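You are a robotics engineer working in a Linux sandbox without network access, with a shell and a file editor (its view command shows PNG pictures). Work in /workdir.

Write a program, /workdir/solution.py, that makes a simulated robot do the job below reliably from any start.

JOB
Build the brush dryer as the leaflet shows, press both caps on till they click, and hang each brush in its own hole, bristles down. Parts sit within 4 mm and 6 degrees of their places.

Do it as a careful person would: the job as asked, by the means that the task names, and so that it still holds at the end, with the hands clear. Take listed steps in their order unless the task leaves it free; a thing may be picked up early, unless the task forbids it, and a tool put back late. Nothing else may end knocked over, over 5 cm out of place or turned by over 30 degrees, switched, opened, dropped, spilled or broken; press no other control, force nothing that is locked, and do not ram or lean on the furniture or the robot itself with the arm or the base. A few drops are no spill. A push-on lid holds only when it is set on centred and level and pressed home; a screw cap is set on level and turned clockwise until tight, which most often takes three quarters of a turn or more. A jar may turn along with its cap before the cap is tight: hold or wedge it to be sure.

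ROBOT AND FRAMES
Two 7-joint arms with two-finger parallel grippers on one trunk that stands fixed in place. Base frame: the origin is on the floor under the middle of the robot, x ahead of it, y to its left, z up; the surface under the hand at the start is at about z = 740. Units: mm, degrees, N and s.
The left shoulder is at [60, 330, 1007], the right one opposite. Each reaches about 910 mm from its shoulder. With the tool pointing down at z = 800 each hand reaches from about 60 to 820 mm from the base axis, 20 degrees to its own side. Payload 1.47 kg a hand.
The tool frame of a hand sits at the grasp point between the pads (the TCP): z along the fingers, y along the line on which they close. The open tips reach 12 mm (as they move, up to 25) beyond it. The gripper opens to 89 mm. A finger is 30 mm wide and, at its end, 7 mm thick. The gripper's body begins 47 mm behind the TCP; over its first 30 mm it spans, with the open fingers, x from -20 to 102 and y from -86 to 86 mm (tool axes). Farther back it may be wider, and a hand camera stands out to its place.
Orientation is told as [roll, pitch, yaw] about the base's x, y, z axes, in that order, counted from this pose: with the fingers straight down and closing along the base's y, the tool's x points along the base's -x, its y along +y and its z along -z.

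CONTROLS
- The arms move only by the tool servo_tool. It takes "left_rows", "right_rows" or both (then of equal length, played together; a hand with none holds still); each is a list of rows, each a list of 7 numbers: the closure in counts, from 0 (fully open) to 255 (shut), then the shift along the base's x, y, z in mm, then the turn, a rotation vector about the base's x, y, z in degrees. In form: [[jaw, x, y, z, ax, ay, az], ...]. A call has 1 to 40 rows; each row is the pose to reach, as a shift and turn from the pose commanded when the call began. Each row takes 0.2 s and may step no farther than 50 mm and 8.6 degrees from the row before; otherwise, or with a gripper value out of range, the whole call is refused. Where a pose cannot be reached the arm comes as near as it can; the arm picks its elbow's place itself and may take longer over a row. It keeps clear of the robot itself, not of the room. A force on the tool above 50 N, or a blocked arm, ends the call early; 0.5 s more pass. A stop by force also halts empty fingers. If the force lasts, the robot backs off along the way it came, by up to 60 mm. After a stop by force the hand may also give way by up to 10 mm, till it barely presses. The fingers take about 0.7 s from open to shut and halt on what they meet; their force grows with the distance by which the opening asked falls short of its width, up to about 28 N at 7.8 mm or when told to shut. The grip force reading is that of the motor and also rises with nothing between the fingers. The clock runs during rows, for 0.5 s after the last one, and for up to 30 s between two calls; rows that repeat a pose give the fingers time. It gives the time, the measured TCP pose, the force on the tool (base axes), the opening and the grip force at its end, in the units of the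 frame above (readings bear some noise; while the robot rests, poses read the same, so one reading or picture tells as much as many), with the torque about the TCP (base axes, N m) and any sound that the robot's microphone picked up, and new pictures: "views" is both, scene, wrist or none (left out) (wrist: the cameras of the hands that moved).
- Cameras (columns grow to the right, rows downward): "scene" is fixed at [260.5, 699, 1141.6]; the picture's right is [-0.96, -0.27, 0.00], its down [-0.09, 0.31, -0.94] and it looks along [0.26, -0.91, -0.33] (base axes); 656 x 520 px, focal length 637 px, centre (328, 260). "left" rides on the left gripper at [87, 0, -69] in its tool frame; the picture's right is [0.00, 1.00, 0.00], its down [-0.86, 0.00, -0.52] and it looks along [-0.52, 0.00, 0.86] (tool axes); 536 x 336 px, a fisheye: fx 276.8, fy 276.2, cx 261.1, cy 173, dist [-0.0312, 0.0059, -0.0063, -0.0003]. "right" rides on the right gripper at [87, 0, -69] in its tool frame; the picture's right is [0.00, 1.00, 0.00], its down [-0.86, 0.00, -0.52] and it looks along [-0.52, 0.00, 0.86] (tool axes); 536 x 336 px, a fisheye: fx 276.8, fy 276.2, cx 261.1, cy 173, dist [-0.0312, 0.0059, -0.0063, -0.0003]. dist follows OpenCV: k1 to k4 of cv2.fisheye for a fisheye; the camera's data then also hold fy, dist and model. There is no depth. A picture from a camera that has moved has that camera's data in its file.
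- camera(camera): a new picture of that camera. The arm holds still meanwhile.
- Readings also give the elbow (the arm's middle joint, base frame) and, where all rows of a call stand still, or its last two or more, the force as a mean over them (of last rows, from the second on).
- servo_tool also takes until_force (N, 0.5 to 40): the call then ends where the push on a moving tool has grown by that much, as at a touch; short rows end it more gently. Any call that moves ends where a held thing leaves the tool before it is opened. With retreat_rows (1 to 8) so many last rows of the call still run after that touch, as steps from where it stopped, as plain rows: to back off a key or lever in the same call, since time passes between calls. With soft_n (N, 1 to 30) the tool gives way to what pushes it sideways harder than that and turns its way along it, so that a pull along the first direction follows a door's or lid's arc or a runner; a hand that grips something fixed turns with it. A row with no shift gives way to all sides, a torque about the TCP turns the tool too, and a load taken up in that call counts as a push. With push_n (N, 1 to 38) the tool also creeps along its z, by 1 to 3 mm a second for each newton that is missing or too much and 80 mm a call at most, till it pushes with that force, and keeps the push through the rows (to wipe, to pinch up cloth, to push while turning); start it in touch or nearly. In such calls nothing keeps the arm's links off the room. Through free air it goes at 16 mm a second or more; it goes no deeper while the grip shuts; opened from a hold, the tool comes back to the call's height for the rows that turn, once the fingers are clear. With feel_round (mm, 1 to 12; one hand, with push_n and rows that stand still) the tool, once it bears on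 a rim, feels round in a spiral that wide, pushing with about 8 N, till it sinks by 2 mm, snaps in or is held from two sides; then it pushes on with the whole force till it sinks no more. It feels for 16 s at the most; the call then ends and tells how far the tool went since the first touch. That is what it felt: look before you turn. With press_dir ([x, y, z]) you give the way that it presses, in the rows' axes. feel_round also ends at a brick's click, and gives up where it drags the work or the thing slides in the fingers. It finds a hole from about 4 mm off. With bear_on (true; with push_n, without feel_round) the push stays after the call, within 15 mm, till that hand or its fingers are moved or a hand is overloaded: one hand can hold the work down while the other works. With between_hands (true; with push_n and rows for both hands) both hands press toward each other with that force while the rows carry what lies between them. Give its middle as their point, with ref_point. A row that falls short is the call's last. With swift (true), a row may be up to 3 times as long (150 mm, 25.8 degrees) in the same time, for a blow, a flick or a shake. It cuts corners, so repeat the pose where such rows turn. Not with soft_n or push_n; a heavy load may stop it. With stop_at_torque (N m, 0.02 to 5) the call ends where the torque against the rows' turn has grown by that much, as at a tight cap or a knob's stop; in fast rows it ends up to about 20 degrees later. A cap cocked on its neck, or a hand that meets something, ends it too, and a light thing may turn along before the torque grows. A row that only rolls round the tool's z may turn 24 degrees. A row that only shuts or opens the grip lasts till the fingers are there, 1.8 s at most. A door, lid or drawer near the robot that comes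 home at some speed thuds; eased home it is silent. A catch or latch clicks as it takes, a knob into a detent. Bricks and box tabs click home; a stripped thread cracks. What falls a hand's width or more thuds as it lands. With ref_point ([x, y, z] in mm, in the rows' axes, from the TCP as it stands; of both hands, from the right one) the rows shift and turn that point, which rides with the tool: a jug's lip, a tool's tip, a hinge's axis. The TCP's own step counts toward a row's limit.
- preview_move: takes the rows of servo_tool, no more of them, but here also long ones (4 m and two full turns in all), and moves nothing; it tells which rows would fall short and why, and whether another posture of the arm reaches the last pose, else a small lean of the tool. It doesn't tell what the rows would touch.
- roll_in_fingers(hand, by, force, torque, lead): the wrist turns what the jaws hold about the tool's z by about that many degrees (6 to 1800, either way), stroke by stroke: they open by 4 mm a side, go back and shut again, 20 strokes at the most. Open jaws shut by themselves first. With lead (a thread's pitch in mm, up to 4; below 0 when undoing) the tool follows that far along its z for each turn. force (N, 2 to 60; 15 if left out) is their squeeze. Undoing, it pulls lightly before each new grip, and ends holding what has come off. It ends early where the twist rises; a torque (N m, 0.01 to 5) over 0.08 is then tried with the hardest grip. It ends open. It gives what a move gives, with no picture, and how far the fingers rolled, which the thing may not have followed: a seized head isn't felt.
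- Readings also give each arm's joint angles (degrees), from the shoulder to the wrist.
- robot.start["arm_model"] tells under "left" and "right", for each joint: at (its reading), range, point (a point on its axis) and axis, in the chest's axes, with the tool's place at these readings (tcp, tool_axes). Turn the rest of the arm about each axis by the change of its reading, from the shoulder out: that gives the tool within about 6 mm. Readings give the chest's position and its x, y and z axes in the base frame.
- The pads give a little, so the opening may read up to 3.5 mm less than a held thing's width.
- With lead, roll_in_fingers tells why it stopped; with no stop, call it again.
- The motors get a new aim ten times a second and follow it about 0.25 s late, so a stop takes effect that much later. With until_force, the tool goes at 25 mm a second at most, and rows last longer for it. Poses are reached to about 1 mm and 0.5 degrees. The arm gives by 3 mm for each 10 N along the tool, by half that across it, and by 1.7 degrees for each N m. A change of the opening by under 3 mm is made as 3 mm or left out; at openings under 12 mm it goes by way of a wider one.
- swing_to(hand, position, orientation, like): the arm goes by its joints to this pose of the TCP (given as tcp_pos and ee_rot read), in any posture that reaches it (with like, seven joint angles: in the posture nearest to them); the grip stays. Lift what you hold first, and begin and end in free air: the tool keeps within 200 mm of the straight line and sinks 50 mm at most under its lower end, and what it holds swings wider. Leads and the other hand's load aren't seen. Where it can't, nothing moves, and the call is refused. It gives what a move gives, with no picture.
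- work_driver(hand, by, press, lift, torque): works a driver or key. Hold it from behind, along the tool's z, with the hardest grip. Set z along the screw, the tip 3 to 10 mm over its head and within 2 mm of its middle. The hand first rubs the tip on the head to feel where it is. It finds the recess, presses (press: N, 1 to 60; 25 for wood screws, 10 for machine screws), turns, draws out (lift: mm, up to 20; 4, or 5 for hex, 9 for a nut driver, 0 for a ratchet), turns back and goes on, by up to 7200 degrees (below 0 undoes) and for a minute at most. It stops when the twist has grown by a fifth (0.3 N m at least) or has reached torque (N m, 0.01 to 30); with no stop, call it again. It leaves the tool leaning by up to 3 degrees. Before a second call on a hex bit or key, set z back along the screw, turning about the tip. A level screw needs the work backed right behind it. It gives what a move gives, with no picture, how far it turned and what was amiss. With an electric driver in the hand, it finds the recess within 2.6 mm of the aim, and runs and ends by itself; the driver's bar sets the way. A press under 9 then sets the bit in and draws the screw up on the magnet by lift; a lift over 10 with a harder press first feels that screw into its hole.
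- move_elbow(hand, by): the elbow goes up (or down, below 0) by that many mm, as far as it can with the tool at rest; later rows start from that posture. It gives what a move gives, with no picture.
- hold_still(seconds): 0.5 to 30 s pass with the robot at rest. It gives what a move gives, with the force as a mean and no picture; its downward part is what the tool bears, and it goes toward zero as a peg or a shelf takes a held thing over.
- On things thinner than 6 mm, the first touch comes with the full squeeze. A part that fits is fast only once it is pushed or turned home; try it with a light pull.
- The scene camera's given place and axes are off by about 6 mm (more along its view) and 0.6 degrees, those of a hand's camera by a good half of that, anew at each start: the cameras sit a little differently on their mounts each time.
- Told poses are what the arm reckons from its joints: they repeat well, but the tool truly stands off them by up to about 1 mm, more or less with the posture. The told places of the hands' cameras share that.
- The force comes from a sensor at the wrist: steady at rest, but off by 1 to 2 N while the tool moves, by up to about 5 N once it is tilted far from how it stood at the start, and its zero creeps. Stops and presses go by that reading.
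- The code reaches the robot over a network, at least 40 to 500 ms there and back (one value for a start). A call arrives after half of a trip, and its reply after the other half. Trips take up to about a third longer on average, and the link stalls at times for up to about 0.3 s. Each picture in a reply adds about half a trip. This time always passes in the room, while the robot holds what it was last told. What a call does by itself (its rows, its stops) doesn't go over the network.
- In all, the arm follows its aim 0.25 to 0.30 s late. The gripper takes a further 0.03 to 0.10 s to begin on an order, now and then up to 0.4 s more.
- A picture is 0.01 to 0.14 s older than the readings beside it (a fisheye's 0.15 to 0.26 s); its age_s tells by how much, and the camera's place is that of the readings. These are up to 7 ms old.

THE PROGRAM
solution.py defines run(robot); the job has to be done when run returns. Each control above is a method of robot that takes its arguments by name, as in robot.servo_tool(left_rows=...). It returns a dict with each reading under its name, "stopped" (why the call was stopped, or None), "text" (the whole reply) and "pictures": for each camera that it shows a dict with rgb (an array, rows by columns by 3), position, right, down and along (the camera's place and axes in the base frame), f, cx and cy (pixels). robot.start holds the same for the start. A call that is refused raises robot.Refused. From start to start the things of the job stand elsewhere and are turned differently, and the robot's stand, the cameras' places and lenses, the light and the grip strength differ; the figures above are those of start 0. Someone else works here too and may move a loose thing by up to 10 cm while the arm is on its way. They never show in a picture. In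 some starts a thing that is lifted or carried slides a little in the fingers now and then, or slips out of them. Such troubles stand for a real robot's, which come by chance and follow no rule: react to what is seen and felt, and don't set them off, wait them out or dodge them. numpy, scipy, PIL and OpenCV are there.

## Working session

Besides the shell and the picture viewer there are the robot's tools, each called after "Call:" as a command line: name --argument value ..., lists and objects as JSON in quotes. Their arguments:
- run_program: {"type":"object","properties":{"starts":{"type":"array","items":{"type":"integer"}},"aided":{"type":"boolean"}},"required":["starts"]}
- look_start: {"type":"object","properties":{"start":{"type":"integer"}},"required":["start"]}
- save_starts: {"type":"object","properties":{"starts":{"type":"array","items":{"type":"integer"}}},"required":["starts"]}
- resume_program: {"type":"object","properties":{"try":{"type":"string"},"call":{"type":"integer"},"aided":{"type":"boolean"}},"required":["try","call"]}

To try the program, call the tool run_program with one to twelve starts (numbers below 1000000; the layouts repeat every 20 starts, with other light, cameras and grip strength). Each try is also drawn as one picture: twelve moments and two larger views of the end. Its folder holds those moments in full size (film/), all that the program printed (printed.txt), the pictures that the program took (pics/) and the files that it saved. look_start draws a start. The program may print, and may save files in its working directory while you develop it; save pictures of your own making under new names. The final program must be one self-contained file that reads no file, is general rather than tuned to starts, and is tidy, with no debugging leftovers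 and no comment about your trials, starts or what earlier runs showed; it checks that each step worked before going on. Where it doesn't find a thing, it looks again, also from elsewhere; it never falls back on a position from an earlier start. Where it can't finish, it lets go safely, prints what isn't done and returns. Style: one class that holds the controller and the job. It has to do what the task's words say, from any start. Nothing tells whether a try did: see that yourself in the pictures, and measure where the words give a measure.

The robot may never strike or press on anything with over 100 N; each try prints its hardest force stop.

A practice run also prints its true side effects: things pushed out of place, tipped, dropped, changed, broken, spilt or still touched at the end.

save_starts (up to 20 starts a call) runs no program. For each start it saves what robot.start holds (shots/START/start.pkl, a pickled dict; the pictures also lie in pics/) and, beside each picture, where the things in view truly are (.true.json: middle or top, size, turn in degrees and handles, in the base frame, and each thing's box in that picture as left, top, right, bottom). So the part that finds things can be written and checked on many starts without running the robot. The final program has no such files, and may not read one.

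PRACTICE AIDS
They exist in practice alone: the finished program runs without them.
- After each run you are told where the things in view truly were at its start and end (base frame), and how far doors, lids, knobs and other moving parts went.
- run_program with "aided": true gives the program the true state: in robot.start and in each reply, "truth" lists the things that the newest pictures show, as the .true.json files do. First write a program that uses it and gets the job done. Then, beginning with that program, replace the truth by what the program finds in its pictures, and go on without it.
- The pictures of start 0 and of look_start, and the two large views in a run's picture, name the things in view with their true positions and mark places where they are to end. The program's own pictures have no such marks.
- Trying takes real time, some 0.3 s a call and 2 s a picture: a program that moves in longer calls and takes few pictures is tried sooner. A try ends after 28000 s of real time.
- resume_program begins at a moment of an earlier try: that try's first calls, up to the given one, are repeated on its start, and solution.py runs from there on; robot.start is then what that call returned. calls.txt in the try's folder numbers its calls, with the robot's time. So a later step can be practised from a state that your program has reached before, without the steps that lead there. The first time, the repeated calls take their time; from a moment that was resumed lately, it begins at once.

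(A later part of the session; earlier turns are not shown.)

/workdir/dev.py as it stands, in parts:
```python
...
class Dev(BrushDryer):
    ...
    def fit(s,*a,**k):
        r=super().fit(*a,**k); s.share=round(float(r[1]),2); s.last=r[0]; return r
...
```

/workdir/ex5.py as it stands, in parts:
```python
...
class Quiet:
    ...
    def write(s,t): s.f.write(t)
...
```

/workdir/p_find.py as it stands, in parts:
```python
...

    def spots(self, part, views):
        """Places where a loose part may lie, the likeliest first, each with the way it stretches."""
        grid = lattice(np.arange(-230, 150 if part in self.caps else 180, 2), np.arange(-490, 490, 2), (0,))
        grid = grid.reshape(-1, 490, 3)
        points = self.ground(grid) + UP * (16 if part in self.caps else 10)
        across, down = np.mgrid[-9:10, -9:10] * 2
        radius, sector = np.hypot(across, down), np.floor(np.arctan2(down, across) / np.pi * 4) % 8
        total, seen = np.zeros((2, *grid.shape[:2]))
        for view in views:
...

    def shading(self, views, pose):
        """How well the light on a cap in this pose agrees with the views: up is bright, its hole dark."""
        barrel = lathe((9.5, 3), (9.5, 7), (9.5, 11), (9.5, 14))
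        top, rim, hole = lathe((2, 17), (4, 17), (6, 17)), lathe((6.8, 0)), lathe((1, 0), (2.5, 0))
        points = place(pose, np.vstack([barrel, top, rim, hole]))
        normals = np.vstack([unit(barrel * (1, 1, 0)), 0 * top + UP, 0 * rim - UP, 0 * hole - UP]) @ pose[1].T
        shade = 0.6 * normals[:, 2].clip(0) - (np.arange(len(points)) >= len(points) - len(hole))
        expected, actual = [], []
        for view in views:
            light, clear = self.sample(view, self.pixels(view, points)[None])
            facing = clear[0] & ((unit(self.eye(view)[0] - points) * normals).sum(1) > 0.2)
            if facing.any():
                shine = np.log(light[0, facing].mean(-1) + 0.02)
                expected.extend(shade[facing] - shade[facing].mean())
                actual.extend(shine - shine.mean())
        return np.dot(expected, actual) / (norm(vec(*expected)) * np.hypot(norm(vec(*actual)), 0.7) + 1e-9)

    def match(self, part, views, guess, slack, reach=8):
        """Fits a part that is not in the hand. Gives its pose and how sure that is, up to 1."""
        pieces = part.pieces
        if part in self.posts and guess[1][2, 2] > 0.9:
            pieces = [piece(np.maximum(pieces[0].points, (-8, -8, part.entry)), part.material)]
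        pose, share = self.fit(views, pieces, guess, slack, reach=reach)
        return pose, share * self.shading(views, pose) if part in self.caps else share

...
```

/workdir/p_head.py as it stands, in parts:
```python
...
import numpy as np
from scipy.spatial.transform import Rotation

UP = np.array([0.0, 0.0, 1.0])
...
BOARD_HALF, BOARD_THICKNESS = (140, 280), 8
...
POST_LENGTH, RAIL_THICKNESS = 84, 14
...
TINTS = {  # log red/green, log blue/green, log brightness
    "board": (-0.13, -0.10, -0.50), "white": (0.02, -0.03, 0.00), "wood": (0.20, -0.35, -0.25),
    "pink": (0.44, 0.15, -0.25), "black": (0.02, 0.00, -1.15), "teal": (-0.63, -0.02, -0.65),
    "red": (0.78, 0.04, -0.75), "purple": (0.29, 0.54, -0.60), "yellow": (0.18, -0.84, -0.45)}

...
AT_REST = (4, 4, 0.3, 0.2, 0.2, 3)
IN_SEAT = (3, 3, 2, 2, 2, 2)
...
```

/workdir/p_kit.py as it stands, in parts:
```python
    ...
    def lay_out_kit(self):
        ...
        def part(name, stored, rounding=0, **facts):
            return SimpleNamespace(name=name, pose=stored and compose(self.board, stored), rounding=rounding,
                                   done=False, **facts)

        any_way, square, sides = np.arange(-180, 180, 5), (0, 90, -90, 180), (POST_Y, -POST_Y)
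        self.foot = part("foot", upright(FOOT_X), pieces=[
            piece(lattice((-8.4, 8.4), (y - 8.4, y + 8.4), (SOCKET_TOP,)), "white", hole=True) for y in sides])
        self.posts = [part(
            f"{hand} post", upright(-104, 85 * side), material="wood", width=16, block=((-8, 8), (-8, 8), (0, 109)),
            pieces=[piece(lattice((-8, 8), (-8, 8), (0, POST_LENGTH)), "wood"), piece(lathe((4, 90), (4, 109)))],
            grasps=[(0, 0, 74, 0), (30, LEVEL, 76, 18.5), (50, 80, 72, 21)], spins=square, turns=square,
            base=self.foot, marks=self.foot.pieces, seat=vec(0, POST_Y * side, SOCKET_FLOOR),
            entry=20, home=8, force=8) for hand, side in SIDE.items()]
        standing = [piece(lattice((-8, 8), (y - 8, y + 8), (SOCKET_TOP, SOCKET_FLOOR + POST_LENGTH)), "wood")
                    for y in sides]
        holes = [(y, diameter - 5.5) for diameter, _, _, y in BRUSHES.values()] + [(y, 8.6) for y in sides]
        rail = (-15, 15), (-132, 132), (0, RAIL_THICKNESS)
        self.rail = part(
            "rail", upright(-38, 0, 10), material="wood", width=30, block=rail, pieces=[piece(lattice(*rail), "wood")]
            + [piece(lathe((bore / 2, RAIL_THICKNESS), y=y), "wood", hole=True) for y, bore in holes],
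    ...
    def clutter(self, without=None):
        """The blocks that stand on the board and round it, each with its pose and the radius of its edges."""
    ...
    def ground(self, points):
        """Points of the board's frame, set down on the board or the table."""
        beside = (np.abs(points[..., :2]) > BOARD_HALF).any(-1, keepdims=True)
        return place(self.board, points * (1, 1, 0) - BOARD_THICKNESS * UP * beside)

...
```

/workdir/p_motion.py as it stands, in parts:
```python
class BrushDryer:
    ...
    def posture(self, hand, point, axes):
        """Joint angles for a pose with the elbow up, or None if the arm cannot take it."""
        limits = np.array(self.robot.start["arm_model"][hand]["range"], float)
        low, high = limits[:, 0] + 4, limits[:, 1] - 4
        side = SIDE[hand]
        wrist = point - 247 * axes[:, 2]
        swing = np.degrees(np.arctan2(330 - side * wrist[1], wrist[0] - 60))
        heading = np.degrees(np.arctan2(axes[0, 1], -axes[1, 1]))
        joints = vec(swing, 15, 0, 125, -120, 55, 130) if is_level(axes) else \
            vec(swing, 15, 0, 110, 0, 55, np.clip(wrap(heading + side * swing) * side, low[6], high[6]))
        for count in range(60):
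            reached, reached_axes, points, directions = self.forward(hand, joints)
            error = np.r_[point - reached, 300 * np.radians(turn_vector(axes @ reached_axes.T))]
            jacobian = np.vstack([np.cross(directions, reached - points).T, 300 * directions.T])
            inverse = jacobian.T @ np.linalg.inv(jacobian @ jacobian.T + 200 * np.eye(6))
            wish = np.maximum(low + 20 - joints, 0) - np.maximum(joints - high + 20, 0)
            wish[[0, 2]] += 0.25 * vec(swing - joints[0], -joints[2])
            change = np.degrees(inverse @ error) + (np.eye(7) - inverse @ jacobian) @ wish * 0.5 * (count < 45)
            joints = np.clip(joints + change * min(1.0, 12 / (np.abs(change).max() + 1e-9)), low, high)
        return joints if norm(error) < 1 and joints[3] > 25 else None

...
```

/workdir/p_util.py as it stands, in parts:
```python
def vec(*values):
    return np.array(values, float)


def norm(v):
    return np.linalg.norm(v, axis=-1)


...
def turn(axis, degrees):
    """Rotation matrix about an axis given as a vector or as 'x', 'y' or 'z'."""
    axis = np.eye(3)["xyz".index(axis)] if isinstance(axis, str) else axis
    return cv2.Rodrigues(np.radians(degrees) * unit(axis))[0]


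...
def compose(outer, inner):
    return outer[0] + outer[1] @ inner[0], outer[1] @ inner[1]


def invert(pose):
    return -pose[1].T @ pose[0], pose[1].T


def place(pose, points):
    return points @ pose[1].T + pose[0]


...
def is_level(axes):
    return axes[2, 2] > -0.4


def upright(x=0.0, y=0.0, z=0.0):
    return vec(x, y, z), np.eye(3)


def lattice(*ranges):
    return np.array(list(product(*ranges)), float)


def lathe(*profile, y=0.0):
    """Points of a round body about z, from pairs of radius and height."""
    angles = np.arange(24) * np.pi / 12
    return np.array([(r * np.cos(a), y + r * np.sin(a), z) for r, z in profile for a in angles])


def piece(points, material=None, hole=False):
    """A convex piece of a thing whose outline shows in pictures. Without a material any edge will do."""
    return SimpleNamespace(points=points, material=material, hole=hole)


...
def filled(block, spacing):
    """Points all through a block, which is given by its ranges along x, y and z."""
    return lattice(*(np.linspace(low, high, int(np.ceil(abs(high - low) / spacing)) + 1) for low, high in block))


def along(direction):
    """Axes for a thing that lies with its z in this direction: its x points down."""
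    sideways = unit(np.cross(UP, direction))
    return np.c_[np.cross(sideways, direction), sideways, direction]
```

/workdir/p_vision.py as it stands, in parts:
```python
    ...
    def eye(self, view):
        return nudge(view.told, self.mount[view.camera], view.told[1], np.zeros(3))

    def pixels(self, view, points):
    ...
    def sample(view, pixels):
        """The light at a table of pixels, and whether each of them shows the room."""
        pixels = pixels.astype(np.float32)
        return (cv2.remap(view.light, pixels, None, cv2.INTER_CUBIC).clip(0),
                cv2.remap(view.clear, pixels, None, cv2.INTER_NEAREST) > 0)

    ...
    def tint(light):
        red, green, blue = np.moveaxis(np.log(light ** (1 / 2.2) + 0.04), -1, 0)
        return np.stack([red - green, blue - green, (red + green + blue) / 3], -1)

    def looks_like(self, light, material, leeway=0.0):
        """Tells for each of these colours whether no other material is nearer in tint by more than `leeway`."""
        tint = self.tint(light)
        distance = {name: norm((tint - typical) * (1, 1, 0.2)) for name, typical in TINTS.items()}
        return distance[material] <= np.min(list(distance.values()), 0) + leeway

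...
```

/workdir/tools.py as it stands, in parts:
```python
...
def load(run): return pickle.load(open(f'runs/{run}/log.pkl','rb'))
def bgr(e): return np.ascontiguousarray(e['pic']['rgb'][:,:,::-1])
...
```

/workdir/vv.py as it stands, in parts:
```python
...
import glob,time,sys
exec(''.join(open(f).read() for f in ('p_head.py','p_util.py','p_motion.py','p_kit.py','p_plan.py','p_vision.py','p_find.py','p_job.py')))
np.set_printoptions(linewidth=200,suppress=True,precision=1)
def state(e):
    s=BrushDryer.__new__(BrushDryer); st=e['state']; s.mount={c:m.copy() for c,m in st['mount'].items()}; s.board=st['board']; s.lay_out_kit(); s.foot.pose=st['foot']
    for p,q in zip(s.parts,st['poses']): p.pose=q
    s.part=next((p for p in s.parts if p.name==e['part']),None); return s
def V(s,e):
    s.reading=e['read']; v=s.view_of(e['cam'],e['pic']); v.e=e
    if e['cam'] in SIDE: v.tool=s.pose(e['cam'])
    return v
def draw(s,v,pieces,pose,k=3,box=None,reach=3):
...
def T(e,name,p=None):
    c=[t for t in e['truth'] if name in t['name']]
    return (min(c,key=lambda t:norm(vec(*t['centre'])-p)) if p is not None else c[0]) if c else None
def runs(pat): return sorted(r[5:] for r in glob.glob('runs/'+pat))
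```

View /workdir/v/a.png

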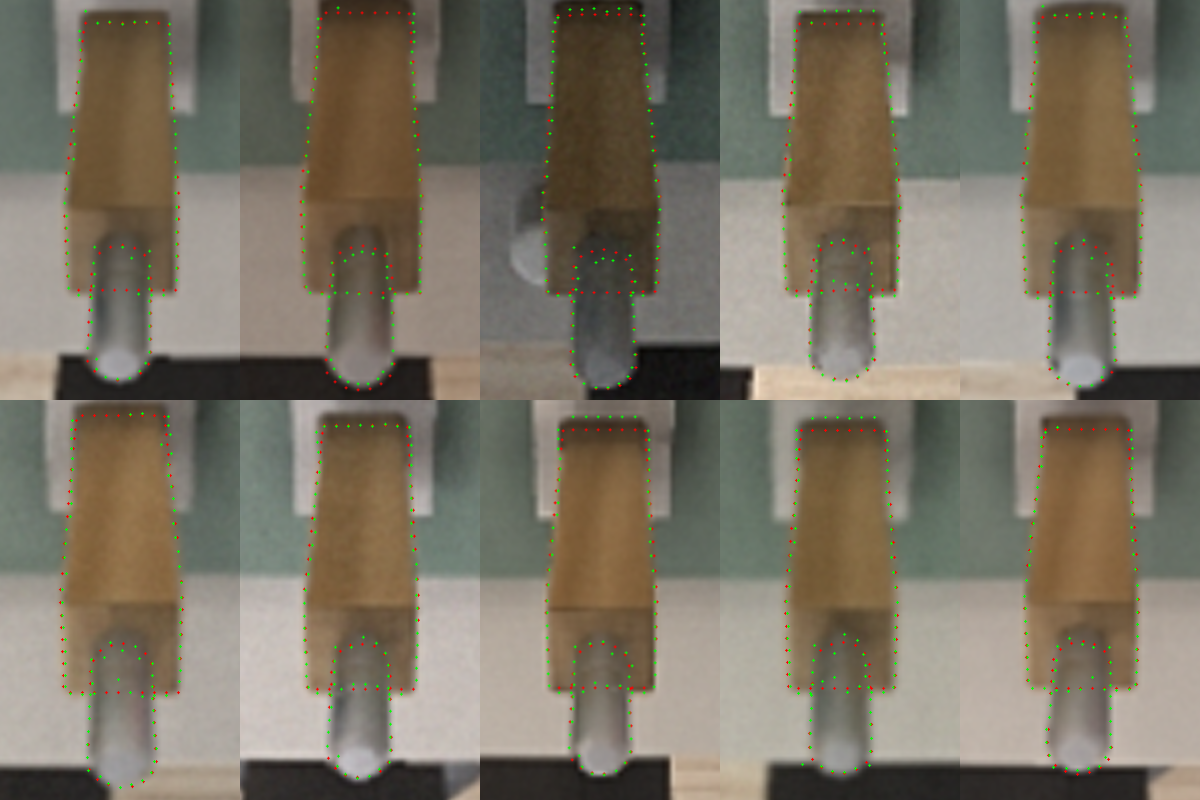

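```bash
cd /workdir && cp p_find.py old/p_find_024.py && cp p_job.py old/p_job_024.py && cp p_kit.py old/p_kit_024.py && python3 - <<'E'
import re
def sub(f,a,b):
    s=open(f).read(); assert s.count(a)==1,(f,a,s.count(a)); open(f,'w').write(s.replace(a,b))
sub('p_head.py','from scipy.spatial','from scipy import ndimage\nfrom scipy.spatial')
sub('p_kit.py','''            pieces=[piece(lattice((-8, 8), (-8, 8), (0, POST_LENGTH)), "wood"), piece(lathe((4, 90), (4, 109)))],
''','''            pieces=[piece(lattice((-8, 8), (-8, 8), (0, POST_LENGTH)), "wood"),
                    piece(lathe((4, POST_LENGTH), (4, 108), (3, 109)))],
''')
sub('p_kit.py','''(np.abs(points[..., :2]) > BOARD_HALF)''','''(np.abs(points[..., :2]) - 5 > BOARD_HALF)''')
sub('p_find.py','''part.entry)), part.material)]''','''part.entry)), part.material), pieces[1]]''')
sub('p_motion.py','''        swing = np.degrees(np.arctan2(330''','''        if -side * wrist[1] > max(wrist[0] - 20, 100):  # across the trunk
            return None
        swing = np.degrees(np.arctan2(330''')
s=open('p_find.py').read()
a=s.index('    def spots('); b=s.index('    def shading(')
s=s[:a]+'''    def screened(self, view, things):
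        """The view cut down to the table between its front edge and the leaflet, less these blocks."""
        def patch(pose, block):
            corners = self.pixels(view, place(pose, filled(block, 30))).round()
            return cv2.fillConvexPoly(0 * view.clear, cv2.convexHull(np.int32(corners)), 1)

        clear = view.clear * patch(self.board, ((-215, 180), (-500, 500), (-8, -8)))
        for pose, block, _ in things:
            clear[patch(pose, np.sort(block) + (-4, 4)) > 0] = 0
        return SimpleNamespace(**{**vars(view), "clear": clear})

    def cap_spots(self, views, without=None):
        """Places where a white thing of a cap's size stands out from its ground, the likeliest first."""
        points = self.ground(lattice(np.arange(-230, 176, 2), np.arange(-490, 490, 2), (0,))).reshape(-1, 490, 3)
        across, down = np.mgrid[-9:10, -9:10] * 2
        radius, sector = np.hypot(across, down), np.floor(np.arctan2(down, across) / np.pi * 4) % 8
        zones = [radius < 7] + [(radius > 11) & (radius < 17) & (sector == k) for k in range(8)]
        things = [thing for thing in self.clutter(without) if np.ptp(thing[1][0]) < 200]
        total, seen = np.zeros((2, *points.shape[:2]))
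        for view in views:
            light, clear = self.sample(self.screened(view, things), self.pixels(view, points + 16 * UP))
            disc, *ring = (cv2.filter2D(np.log(light.min(-1) + 0.02), -1, zone / zone.sum()) for zone in zones)
            weight = clear * (300 / norm(points + 16 * UP - self.eye(view)[0])) ** 3
            total += weight * (disc - np.sort(ring, 0)[-2]).clip(-0.05, 0.3) * self.looks_like(light, "white", 0.1)
            seen += weight
        likeness = total / (seen + 0.2)
        return [np.average(points[blob], 0, likeness[blob]) for blob in blobs(likeness - 0.03, np.max)]

    def streaks(self, part, views):
        """Middle and direction of each streak in space that has a part's colour in most views."""
        grid = lattice(np.arange(-200, 180, 4), np.arange(-480, 480, 4), np.arange(-4, 170, 4))
        points = place(self.board, grid).reshape(95, 240, -1, 3)
        alike = [(other.pose, other.block, 0) for other in self.parts
                 if other.pose and other is not part and other.material == part.material]
        total, seen = np.zeros((2, *points.shape[:3]))
        for view in views:
            view = self.screened(view, alike)
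            view.light = np.float32(self.looks_like(view.light, part.material))
            match, clear = (table.reshape(seen.shape) for table in self.sample(
                view, self.pixels(view, points).reshape(95 * 240, -1, 2)))
            total, seen = total + clear * match, seen + clear
        likeness = total / (seen + 1.5)
        for blob in blobs(likeness - 0.75 * likeness.max(), np.sum):
            middle = points[blob].mean(0)
            yield middle, np.linalg.svd(points[blob] - middle, full_matrices=False)[2][0]

    def cap_stances(self, spot):
        """The poses in which a cap can rest on a spot: on its rim, on its top, or on its side."""
        lying = [along(turn("z", angle)[0]) for angle in range(0, 360, 30)]
        return [upright(*spot), (spot + 17 * UP, turn("x", 180))] + [
            (spot + 9.5 * UP - 8.5 * axes[:, 2], axes) for axes in lying]

    def guesses(self, part, views):
        """For each place where a loose part may be, the poses that it may have there."""
        if part in self.caps:
            return [self.cap_stances(spot) for spot in self.cap_spots(views, part)]
        points = part.pieces[0].points
        middle = (points.min(0) + points.max(0)) / 2
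        turns = [turn("x", 90) @ turn("y", 90)] if part is self.rail else [np.eye(3)]
        return [[(spot - axes @ middle, axes) for axes in (along(end) @ turned for end in (way, -way) for turned in turns)]
                for spot, way in self.streaks(part, views)]

'''+s[b:]
open('p_find.py','w').write(s)
sub('p_util.py','''def along(direction):''','''def blobs(excess, merit):
    """Masks of the three best connected regions where this table is above zero."""
    labels, count = ndimage.label(excess > 0)
    merits = ndimage.labeled_comprehension(excess, labels, np.arange(count) + 1, merit, float, 0) if count else []
    return [labels == index + 1 for index in np.argsort(merits)[:-4:-1]]


def along(direction):''')
E
cat > w6.py <<'E'
from vv import *
def groups(L):
    G=[];cur=[]
    for e in L:
        if e['tag']=='survey':
            cur.append(e)
            if len(cur)==10: G.append(cur); cur=[]
        else: cur=[]
    return G
def key(p): return {'post':'square post','cap':'post cap','rail':'brush rail'}.get(p.name.split()[-1],p.name.split()[0])
for r in runs(sys.argv[1]):
    L=load(r); G=groups(L)
    for k,E in enumerate(G):
        s=state(E[0] if k else L[10]); vs=[V(s,e) for e in E]
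        for p in ([s.part] if k else [s.brushes[1],s.brushes[5],s.posts[0],s.rail][:int(sys.argv[2])]):
            if p in s.caps: continue
            t0=time.time(); out=[]
            for m,w in list(s.streaks(p,vs))[:2]:
                out.append(f"{m-s.board[0]} {np.round(w,2).tolist()}")
            t=[t for e in E for t in e['truth'] if key(p) in t['name']][:1]
            print(r[4:],k,p.name,*out,'| true',[(vec(*u['centre'])-s.board[0],u['yaw'],u['tilt']) for u in t] if k else '',round(time.time()-t0,1))
E
python3 w6.py '024_start[19]' 4
```

```text
start1 0 black brush [ 12.5 239.4  22.5] [0.49, 0.66, -0.57] [ 12.2 196.6  17.4] [1.0, -0.02, 0.02] | true  1.7
start1 0 yellow brush [  13.7 -164.6   17.2] [1.0, -0.01, -0.01] [  -1.9 -156.    32. ] [1.0, 0.0, 0.0] | true  1.5
start1 0 left post [-103.8   85.1   45.8] [-0.03, 0.01, -1.0] [ -31.9 -164.8   17.2] [-0.0, 0.94, 0.33] | true  1.6
start1 0 rail [-36.4  -3.7  27.7] [-0.0, 1.0, -0.0] [ -31.9 -164.5   17.8] [-0.0, 0.98, -0.2] | true  1.6
start1 1 rail [-38.3  -2.9  26.1] [-0.0, 1.0, -0.0] [ -31.9 -164.8   17.2] [-0.0, 0.94, 0.33] | true [(array([-40.1,   0.6,  17.1]), -90.0, 0)] 1.6
start1 2 red brush [ 32.8 -20.1 120.5] [0.08, 0.01, 1.0] | true [(array([ 29.7, -19.5,  85. ]), -97.0, 4)] 1.5
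start1 3 red brush [ 32.5 -20.9 133.1] [0.11, 0.07, 0.99] [ 24. -28.  80.] [1.0, 0.0, 0.0] | true [(array([ 29.6, -19.6,  85. ]), -97.0, 4)] 1.5
start1 4 red brush [ 32.6 -20.  120.7] [0.08, 0.0, 1.0] | true [(array([ 29.4, -19.7,  85. ]), -97.0, 4)] 1.6
start1 5 red brush [ 32.3 -21.2 133.4] [0.1, 0.08, 0.99] [ 24. -20.  98.] [0.0, 0.0, 1.0] | true [(array([ 29.5, -19.7,  85. ]), -97.0, 4)] 1.5
start1 6 red brush [ 32.6 -20.2 121. ] [0.07, 0.01, 1.0] | true [(array([ 29.3, -19.6,  85. ]), -97.0, 4)] 1.5
start1 7 red brush [ 32.3 -21.1 131.4] [0.1, 0.07, 0.99] [ 24. -28.  82.] [0.0, 0.0, 1.0] | true [(array([ 29.5, -19.7,  85. ]), -97.0, 4)] 1.5
start9 0 black brush [ 15.  242.5  18.6] [1.0, -0.01, 0.03] [ 15.3 202.9  52.2] [1.0, -0.02, -0.04] | true  1.6
start9 0 yellow brush [  13.7 -164.2   17.8] [1.0, -0.01, -0.02] [  48.3 -171.9   12. ] [1.0, 0.0, 0.0] | true  1.5
start9 0 left post [-104.1   84.3   44.8] [-0.05, 0.01, -1.0] [ -30.8 -167.    18.3] [-0.32, 0.95, -0.02] | true  1.6
start9 0 rail [-36.5  -5.   27.1] [-0.0, -1.0, -0.0] [ -31.8 -165.4   17.8] [-0.0, 0.82, 0.57] | true  1.7
start9 1 rail [-36.1  -5.1  26.2] [-0.03, 1.0, -0.01] [ -31.8 -163.5   19. ] [-0.0, 0.58, -0.82] | true [(array([-36.9,  -0.4,  17.1]), -88.0, 0)] 1.5
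```

```bash
cd /workdir && cat > w8.py <<'E'
from vv import *
ims=[]
for r in('024_start1','024_start9','024_start10'):
    L=load(r); s=state(L[10])
    for e in (L[0],L[1],L[4]):
        v=V(s,e); m=s.looks_like(v.light,'black')&(s.screened(v,[]).clear>0); t=s.tint(v.light)[...,2]
        im=bgr(e).copy(); im[m]=(0,0,255); im[m&(t<-.9)]=(255,0,0); ims.append(im)
cv2.imwrite('v/a.png',grid(ims,3,.8))
E
python3 w8.py
```

```text
(no output)
```

View /workdir/v/a.png

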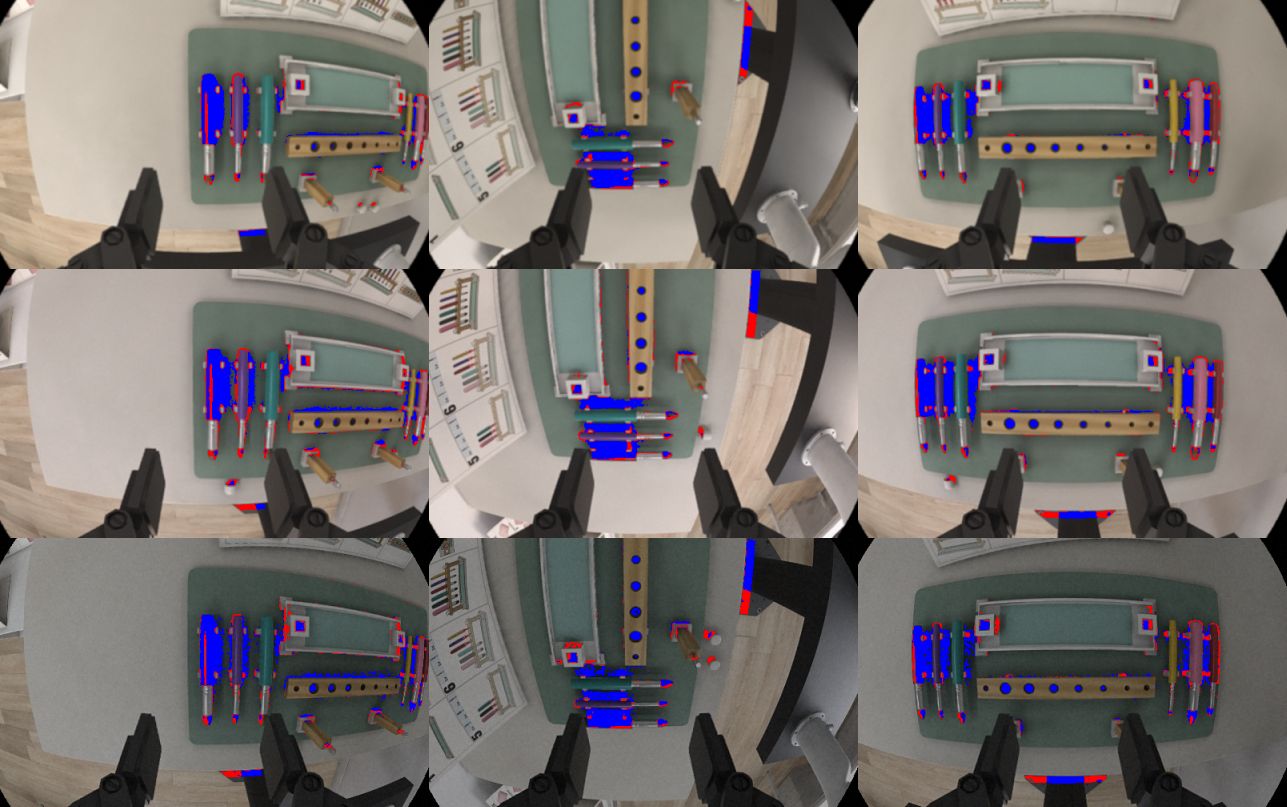

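```bash
cd /workdir && cat > w8.py <<'E'
from vv import *
for r in runs('024_*'):
    L=load(r); s=state(L[10]); o=[]
    for e in (L[0],L[1]):
        v=V(s,e)
        for P in (lattice(np.arange(-10,40,2),np.arange(246,257,2),(28,)),lattice(np.arange(-8,35,2),np.arange(222,232,2),(0,)),lattice(np.arange(-8,35,2),np.arange(182,192,2),(0,))):
            l,c=s.sample(v,s.pixels(v,place(s.board,P))[None]); t=s.tint(l[0]); o.append(f"{np.median(t,0).round(2).tolist()} {t.std(0)[0]:.2f}")
    print(r[4:],*[x for x in np.array(o)[[0,3,1,2]]],sep=' | ')
E
python3 w8.py | sed -E 's/([0-9]\.[0-9]{2})[0-9]+/\1/g'
```

```text
start1 | [0.03, -0.01, -1.09] 0.01 | [0.03, -0.02, -1.04] 0.01 | [-0.09, -0.10, -1.04] 0.01 | [-0.09, -0.10, -0.93] 0.01
start10 | [-0.00, 0.02, -1.22] 0.02 | [0.0, 0.03, -1.12] 0.02 | [-0.14, -0.05, -1.12] 0.02 | [-0.15, -0.05, -1.07] 0.02
start11 | [-0.0, 0.05, -1.01] 0.01 | [0.0, 0.05, -0.92] 0.01 | [-0.11, -0.03, -0.91] 0.01 | [-0.12, -0.03, -0.80] 0.01
start13 | [0.05, -0.02, -1.03] 0.01 | [0.05, -0.03, -1.01] 0.01 | [-0.07, -0.10, -0.98] 0.01 | [-0.07, -0.11, -0.87] 0.01
start18 | [-0.0, 0.03, -1.09] 0.01 | [0.0, 0.02, -1.0] 0.01 | [-0.11, -0.03, -1.07] 0.01 | [-0.12, -0.05, -0.99] 0.01
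start3 | [-0.0, 0.01, -1.05] 0.01 | [-0.01, 0.03, -1.16] 0.02 | [-0.12, -0.05, -1.01] 0.01 | [-0.14, -0.05, -0.93] 0.01
start4 | [0.0, 0.01, -1.11] 0.02 | [0.00, 0.00, -1.04] 0.01 | [-0.11, -0.05, -1.09] 0.01 | [-0.11, -0.05, -0.99] 0.01
start5 | [0.01, 0.02, -1.02] 0.01 | [0.02, 0.01, -1.02] 0.01 | [-0.10, -0.05, -0.94] 0.01 | [-0.10, -0.05, -0.81] 0.01
start6 | [0.01, 0.00, -1.07] 0.01 | [0.01, 0.0, -0.98] 0.01 | [-0.10, -0.07, -1.08] 0.02 | [-0.10, -0.07, -0.92] 0.01
start7 | [0.02, 0.02, -1.03] 0.02 | [0.02, 0.01, -0.92] 0.01 | [-0.09, -0.05, -1.0] 0.02 | [-0.10, -0.05, -0.91] 0.02
start8 | [0.00, -0.0, -1.10] 0.01 | [0.00, -0.00, -1.09] 0.01 | [-0.11, -0.09, -1.10] 0.01 | [-0.12, -0.09, -0.99] 0.01
start9 | [0.03, 0.02, -1.07] 0.02 | [0.03, 0.01, -0.97] 0.01 | [-0.07, -0.05, -1.05] 0.01 | [-0.09, -0.05, -0.92] 0.01
```

```bash
cd /workdir && python3 - <<'E'
def sub(f,a,b):
    s=open(f).read(); assert s.count(a)==1,(f,a,s.count(a)); open(f,'w').write(s.replace(a,b))
sub('p_head.py','''    "board": (-0.13, -0.10, -0.50), "white": (0.02, -0.03, 0.00), "wood": (0.20, -0.35, -0.25),
    "pink": (0.44, 0.15, -0.25), "black": (0.02, 0.00, -1.15), "teal": (-0.63, -0.02, -0.65),
''','''    "board": (-0.13, -0.10, -0.50), "shadow": (-0.10, -0.06, -1.00),
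    "white": (0.02, -0.03, 0.00), "wood": (0.20, -0.35, -0.25),
    "pink": (0.44, 0.15, -0.25), "black": (0.01, 0.01, -1.05), "teal": (-0.63, -0.02, -0.65),
''')
sub('p_find.py','turn("x", 90) @ turn("y", 90)','turn("x", 90) @ turn("y", -90)')
E
python3 w6.py '024_start1*' 1 | grep black | cut -c1-150
cat > w7.py <<'E'
from vv import *
ims=[]
for r in runs('02[34]_*'):
    L=load(r)
    for e in L:
        if e['part'] and 'cap' in e['part'] and e['tag']=='measure_grip':
            s=state(e); v=V(s,e); p=s.part; g=compose(v.tool,invert(e['state']['grip']))
            lv=is_level(v.tool[1])
            pose,sh=s.fit([v],p.pieces,g,(5,.5,5,.5,1.5,.5) if lv else (.7,.5,4,.2,.4,.3),v.tool[1],16)
            t=T(e,'post cap',g[0]); 
            if not t: continue
            tr=vec(*t['centre'])-8.5*UP
            print(r,lv,round(sh,2),'nominal',g[0]-tr,'fit',pose[0]-tr,'h',e['state']['grip'][0])
            if lv or len(ims)==0: ims+= [draw(s,v,p.pieces,q,k=5,box=(400,400)) for q in (g,pose)]
cv2.imwrite('v/a.png',grid(ims,4,.8))
E
python3 w7.py
```

```text
start1 0 black brush [ 10.1 248.9  19.5] [1.0, 0.02, 0.06] [  55.3 -118.1   24.2] [0.08, -0.57, -0.81] | true  1.7
start10 0 black brush [  8.1 249.9  20.3] [1.0, -0.03, 0.06] [ -88.3 -207.7   21.1] [0.39, 0.63, 0.67] | true  1.5
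start11 0 black brush [ 13.  249.1  18. ] [1.0, 0.06, -0.02] [  54.8 -117.4   24.6] [0.31, -0.54, -0.78] | true  1.5
start13 0 black brush [ 12.2 248.   21.5] [1.0, 0.03, 0.02] [ 55.  118.9  24.2] [0.5, 0.38, -0.78] | true  1.5
start18 0 black brush [ 11.8 249.8  19.7] [1.0, -0.02, 0.02] [  54.6 -117.8   25.7] [0.41, -0.51, -0.76] | true  1.6
023_start0 False 0.85 nominal [-0.3  0.   0. ] fit [-0.7  0.  -0.3] h [ 0.  0. 29.]
023_start0 False 0.74 nominal [ 0.6 -0.3 -0.3] fit [ 0.6 -0.3 -0.5] h [ 0.  0. 29.]
023_start2 True 0.96 nominal [-0.8  0.3 -0. ] fit [ 0.2  0.5 -2. ] h [-18.   0.  17.]
023_start2 False 0.89 nominal [ 1.1 -0.6  0.3] fit [ 1.  -0.5  1.2] h [ 0.  0. 29.]
024_start1 False 0.7 nominal [0.6 0.2 0. ] fit [0.2 0.2 0.1] h [ 0.  0. 29.]
024_start1 False 0.96 nominal [ 0.1  0.4 -0.5] fit [ 0.   0.3 -0.2] h [ 0.  0. 29.]
024_start10 False 0.69 nominal [ 0.5 -0.5  0.4] fit [ 0.5 -1.  -0.2] h [ 0.  0. 29.]
024_start10 False 0.92 nominal [0.3 0.4 1. ] fit [-0.1  0.4  0.5] h [ 0.  0. 29.]
024_start11 False 0.81 nominal [-0.9  0.7  0.6] fit [-0.8  0.5  0.8] h [ 0.  0. 29.]
024_start11 False 0.81 nominal [0.1 0.1 0.2] fit [ 0.   0.2 -0.8] h [ 0.  0. 29.]
024_start13 False 0.81 nominal [ 1.7  0.1 -0.3] fit [1.8 0.  1.1] h [ 0.  0. 29.]
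024_start13 False 0.85 nominal [ 1.  -0.6  0.7] fit [ 1.1 -0.7  2.3] h [ 0.  0. 29.]
024_start18 False 0.92 nominal [ 0.8  0.1 -0.4] fit [ 0.5 -0.1 -0.5] h [ 0.  0. 29.]
024_start18 True 1.0 nominal [-0.1 -0.2  1.1] fit [ 1.3 -0.4 -0.9] h [-18.   0.  17.]
024_start3 False 0.67 nominal [ 0.8 -0.  -0.1] fit [ 0.7 -0.4 -0.6] h [ 0.  0. 29.]
024_start3 False 1.0 nominal [0.2 0.2 0.6] fit [0.2 0.1 0.7] h [ 0.  0. 29.]
024_start4 False 0.69 nominal [ 0.1 -0.6 -0.4] fit [-0.2 -0.8 -1. ] h [ 0.  0. 29.]
024_start4 False 0.81 nominal [-0.3  0.   0.3] fit [-0.5  0.   1.2] h [ 0.  0. 29.]
024_start5 False 0.82 nominal [-4.4  0.2 -7.6] fit [-4.3  0.1 -5.4] h [ 0.  0. 35.]
024_start6 False 0.73 nominal [ 1.   0.6 -0.6] fit [ 0.7  0.5 -1.2] h [ 0.  0. 29.]
024_start6 False 0.71 nominal [-0.   0.9  0.2] fit [-0.2  0.8 -0.5] h [ 0.  0. 29.]
024_start7 False 0.88 nominal [-0.7 -0.1 -0.2] fit [-0.9 -0.1 -0.8] h [ 0.  0. 29.]
024_start7 False 0.84 nominal [ 0.7  1.1 -0.4] fit [0.5 1.  0.2] h [ 0.  0. 29.]
024_start8 False 0.54 nominal [-0.3  0.2 -0.1] fit [-0.5 -0.2 -1.8] h [ 0.  0. 29.]
024_start8 False 0.97 nominal [-0.3 -0.2 -0.5] fit [-0.7 -0.3 -1.4] h [ 0.  0. 29.]
024_start9 True 0.96 nominal [0.4 0.1 0.9] fit [ 2.3 -0.4 -1.7] h [-18.   0.  17.]
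024_start9 False 0.89 nominal [-2.7  0.4  5.9] fit [-2.2  0.1 -2.3] h [ 0.  0. 29.]
```

View /workdir/v/a.png

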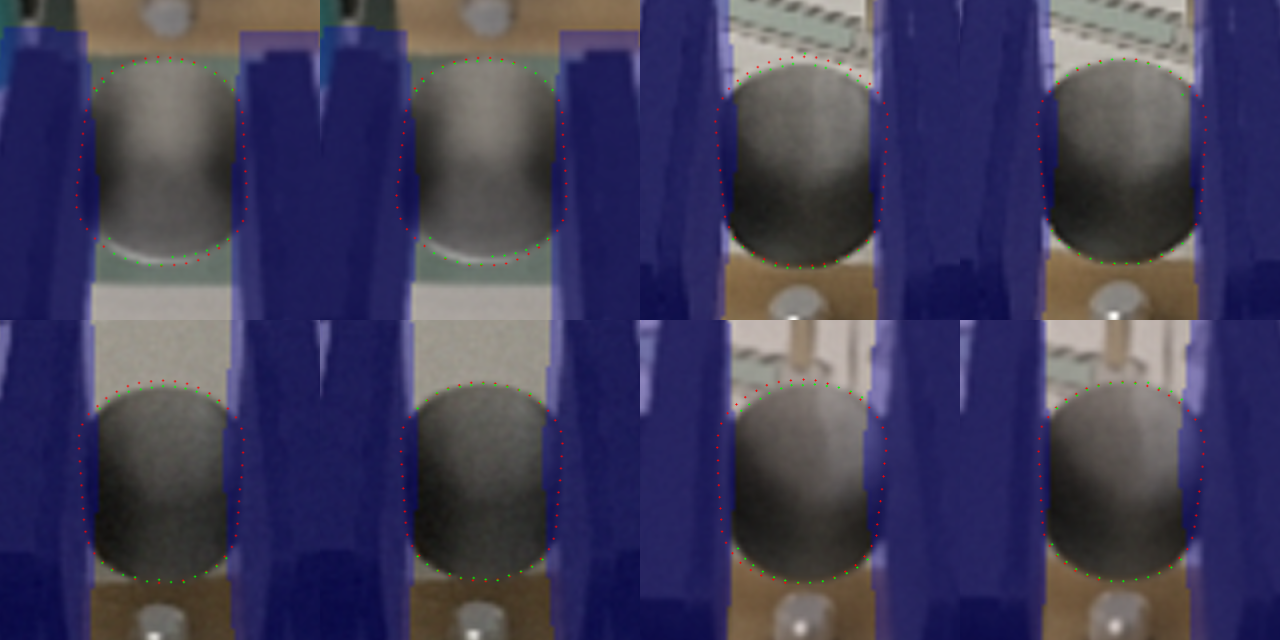

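```bash
cd /workdir && cat > w7.py <<'E'
from vv import *
D=[];K=[]
for r in runs('02[34]_*'):
    if r=='024_start5': continue
    for e in load(r):
        if e['part'] and 'cap' in e['part'] and e['tag'] in('measure_grip','take','confirm'):
            s=state(e); v=V(s,e); g=compose(v.tool,invert(e['state']['grip'])) if e['tag']=='measure_grip' else s.part.pose; t=T(e,'post cap',g[0])
            if t and norm(vec(*t['centre'])-place(g,8.5*UP))<4: D.append((s,v,g,vec(*t['centre'])+(.4*(e['tag']=='confirm'),0,0),e['tag']))
for prof in(((9.5,0),(9.5,15),(8,17)),((9.5,0),(9.5,14),(7,17)),((9.5,0),(9.5,14),(8.6,16),(6.5,17)),((9.5,0),(9.5,15),(7.5,17)),((9.3,0),(9.3,15),(7.5,17))):
    P=[piece(lathe(*prof))]; R={}
    for s,v,g,tr,tag in D:
        lv=is_level(v.tool[1])
        if tag=='measure_grip': pose,sh=s.fit([v],P,g,(5,.5,5,.5,1.5,.5) if lv else (.7,.5,4,.2,.4,.3),v.tool[1],16)
        else: pose,sh=s.fit([v],P,g,AT_REST if tag=='take' else IN_SEAT)
        R.setdefault((tag[:4],bool(lv),bool(g[1][2,2]>.9)),[]).append([*(place(pose,8.5*UP)-tr)[[0,2]],sh])
    print(prof)
    for k,x in R.items(): print('   ',k,len(x),np.mean(x,0).round(2).tolist(),np.std(x,0)[:2])
E
python3 w7.py
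```

```text
((9.5, 0), (9.5, 15), (8, 17))
    ('take', False, True) 23 [0.14, -0.35, 0.87] [0.5 0.5]
    ('meas', False, True) 22 [0.14, -0.08, 0.81] [0.7 1. ]
    ('conf', False, True) 46 [-0.13, 0.36, 0.99] [0.6 0.5]
    ('take', False, False) 3 [0.24, 0.48, 0.99] [0.4 0.2]
    ('meas', True, True) 3 [1.27, -1.53, 0.97] [0.9 0.5]
    ('conf', True, True) 3 [1.17, -0.56, 0.85] [0.8 0.5]
((9.5, 0), (9.5, 14), (7, 17))
    ('take', False, True) 23 [-0.18, -0.33, 0.87] [0.6 0.5]
    ('meas', False, True) 22 [0.13, 0.24, 0.92] [0.6 0.8]
    ('conf', False, True) 46 [-0.05, 1.18, 0.99] [0.6 0.5]
    ('take', False, False) 3 [-0.16, 0.51, 1.0] [0.5 0.2]
    ('meas', True, True) 3 [-0.55, 1.2, 0.97] [0.9 0.4]
    ('conf', True, True) 3 [0.84, -0.21, 0.9] [0.8 0.3]
((9.5, 0), (9.5, 14), (8.6, 16), (6.5, 17))
    ('take', False, True) 23 [-0.06, -0.34, 0.88] [0.5 0.5]
    ('meas', False, True) 22 [0.16, 0.04, 0.83] [0.7 1. ]
    ('conf', False, True) 46 [-0.07, 0.93, 1.0] [0.6 0.5]
    ('take', False, False) 3 [-0.02, 0.49, 1.0] [0.5 0.2]
    ('meas', True, True) 3 [0.64, -0.58, 0.97] [0.9 0.5]
    ('conf', True, True) 3 [0.93, -0.3, 0.89] [0.9 0.3]
((9.5, 0), (9.5, 15), (7.5, 17))
    ('take', False, True) 23 [0.14, -0.35, 0.87] [0.5 0.5]
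    ('meas', False, True) 22 [0.15, 0.08, 0.83] [0.7 1. ]
    ('conf', False, True) 46 [-0.13, 0.36, 0.99] [0.6 0.5]
    ('take', False, False) 3 [0.11, 0.49, 1.0] [0.5 0.2]
    ('meas', True, True) 3 [0.63, -0.56, 1.0] [0.8 0.5]
    ('conf', True, True) 3 [1.16, -0.54, 0.88] [0.8 0.3]
((9.3, 0), (9.3, 15), (7.5, 17))
    ('take', False, True) 23 [0.1, -0.33, 0.88] [0.5 0.5]
    ('meas', False, True) 22 [0.13, -0.15, 0.91] [0.6 0.9]
    ('conf', False, True) 46 [0.27, 1.15, 0.99] [0.6 0.5]
    ('take', False, False) 3 [0.15, 0.51, 1.0] [0.5 0.2]
    ('meas', True, True) 3 [-0.19, 0.3, 0.97] [0.9 0.4]
    ('conf', True, True) 3 [0.7, -0.33, 0.89] [0.8 0.3]
```

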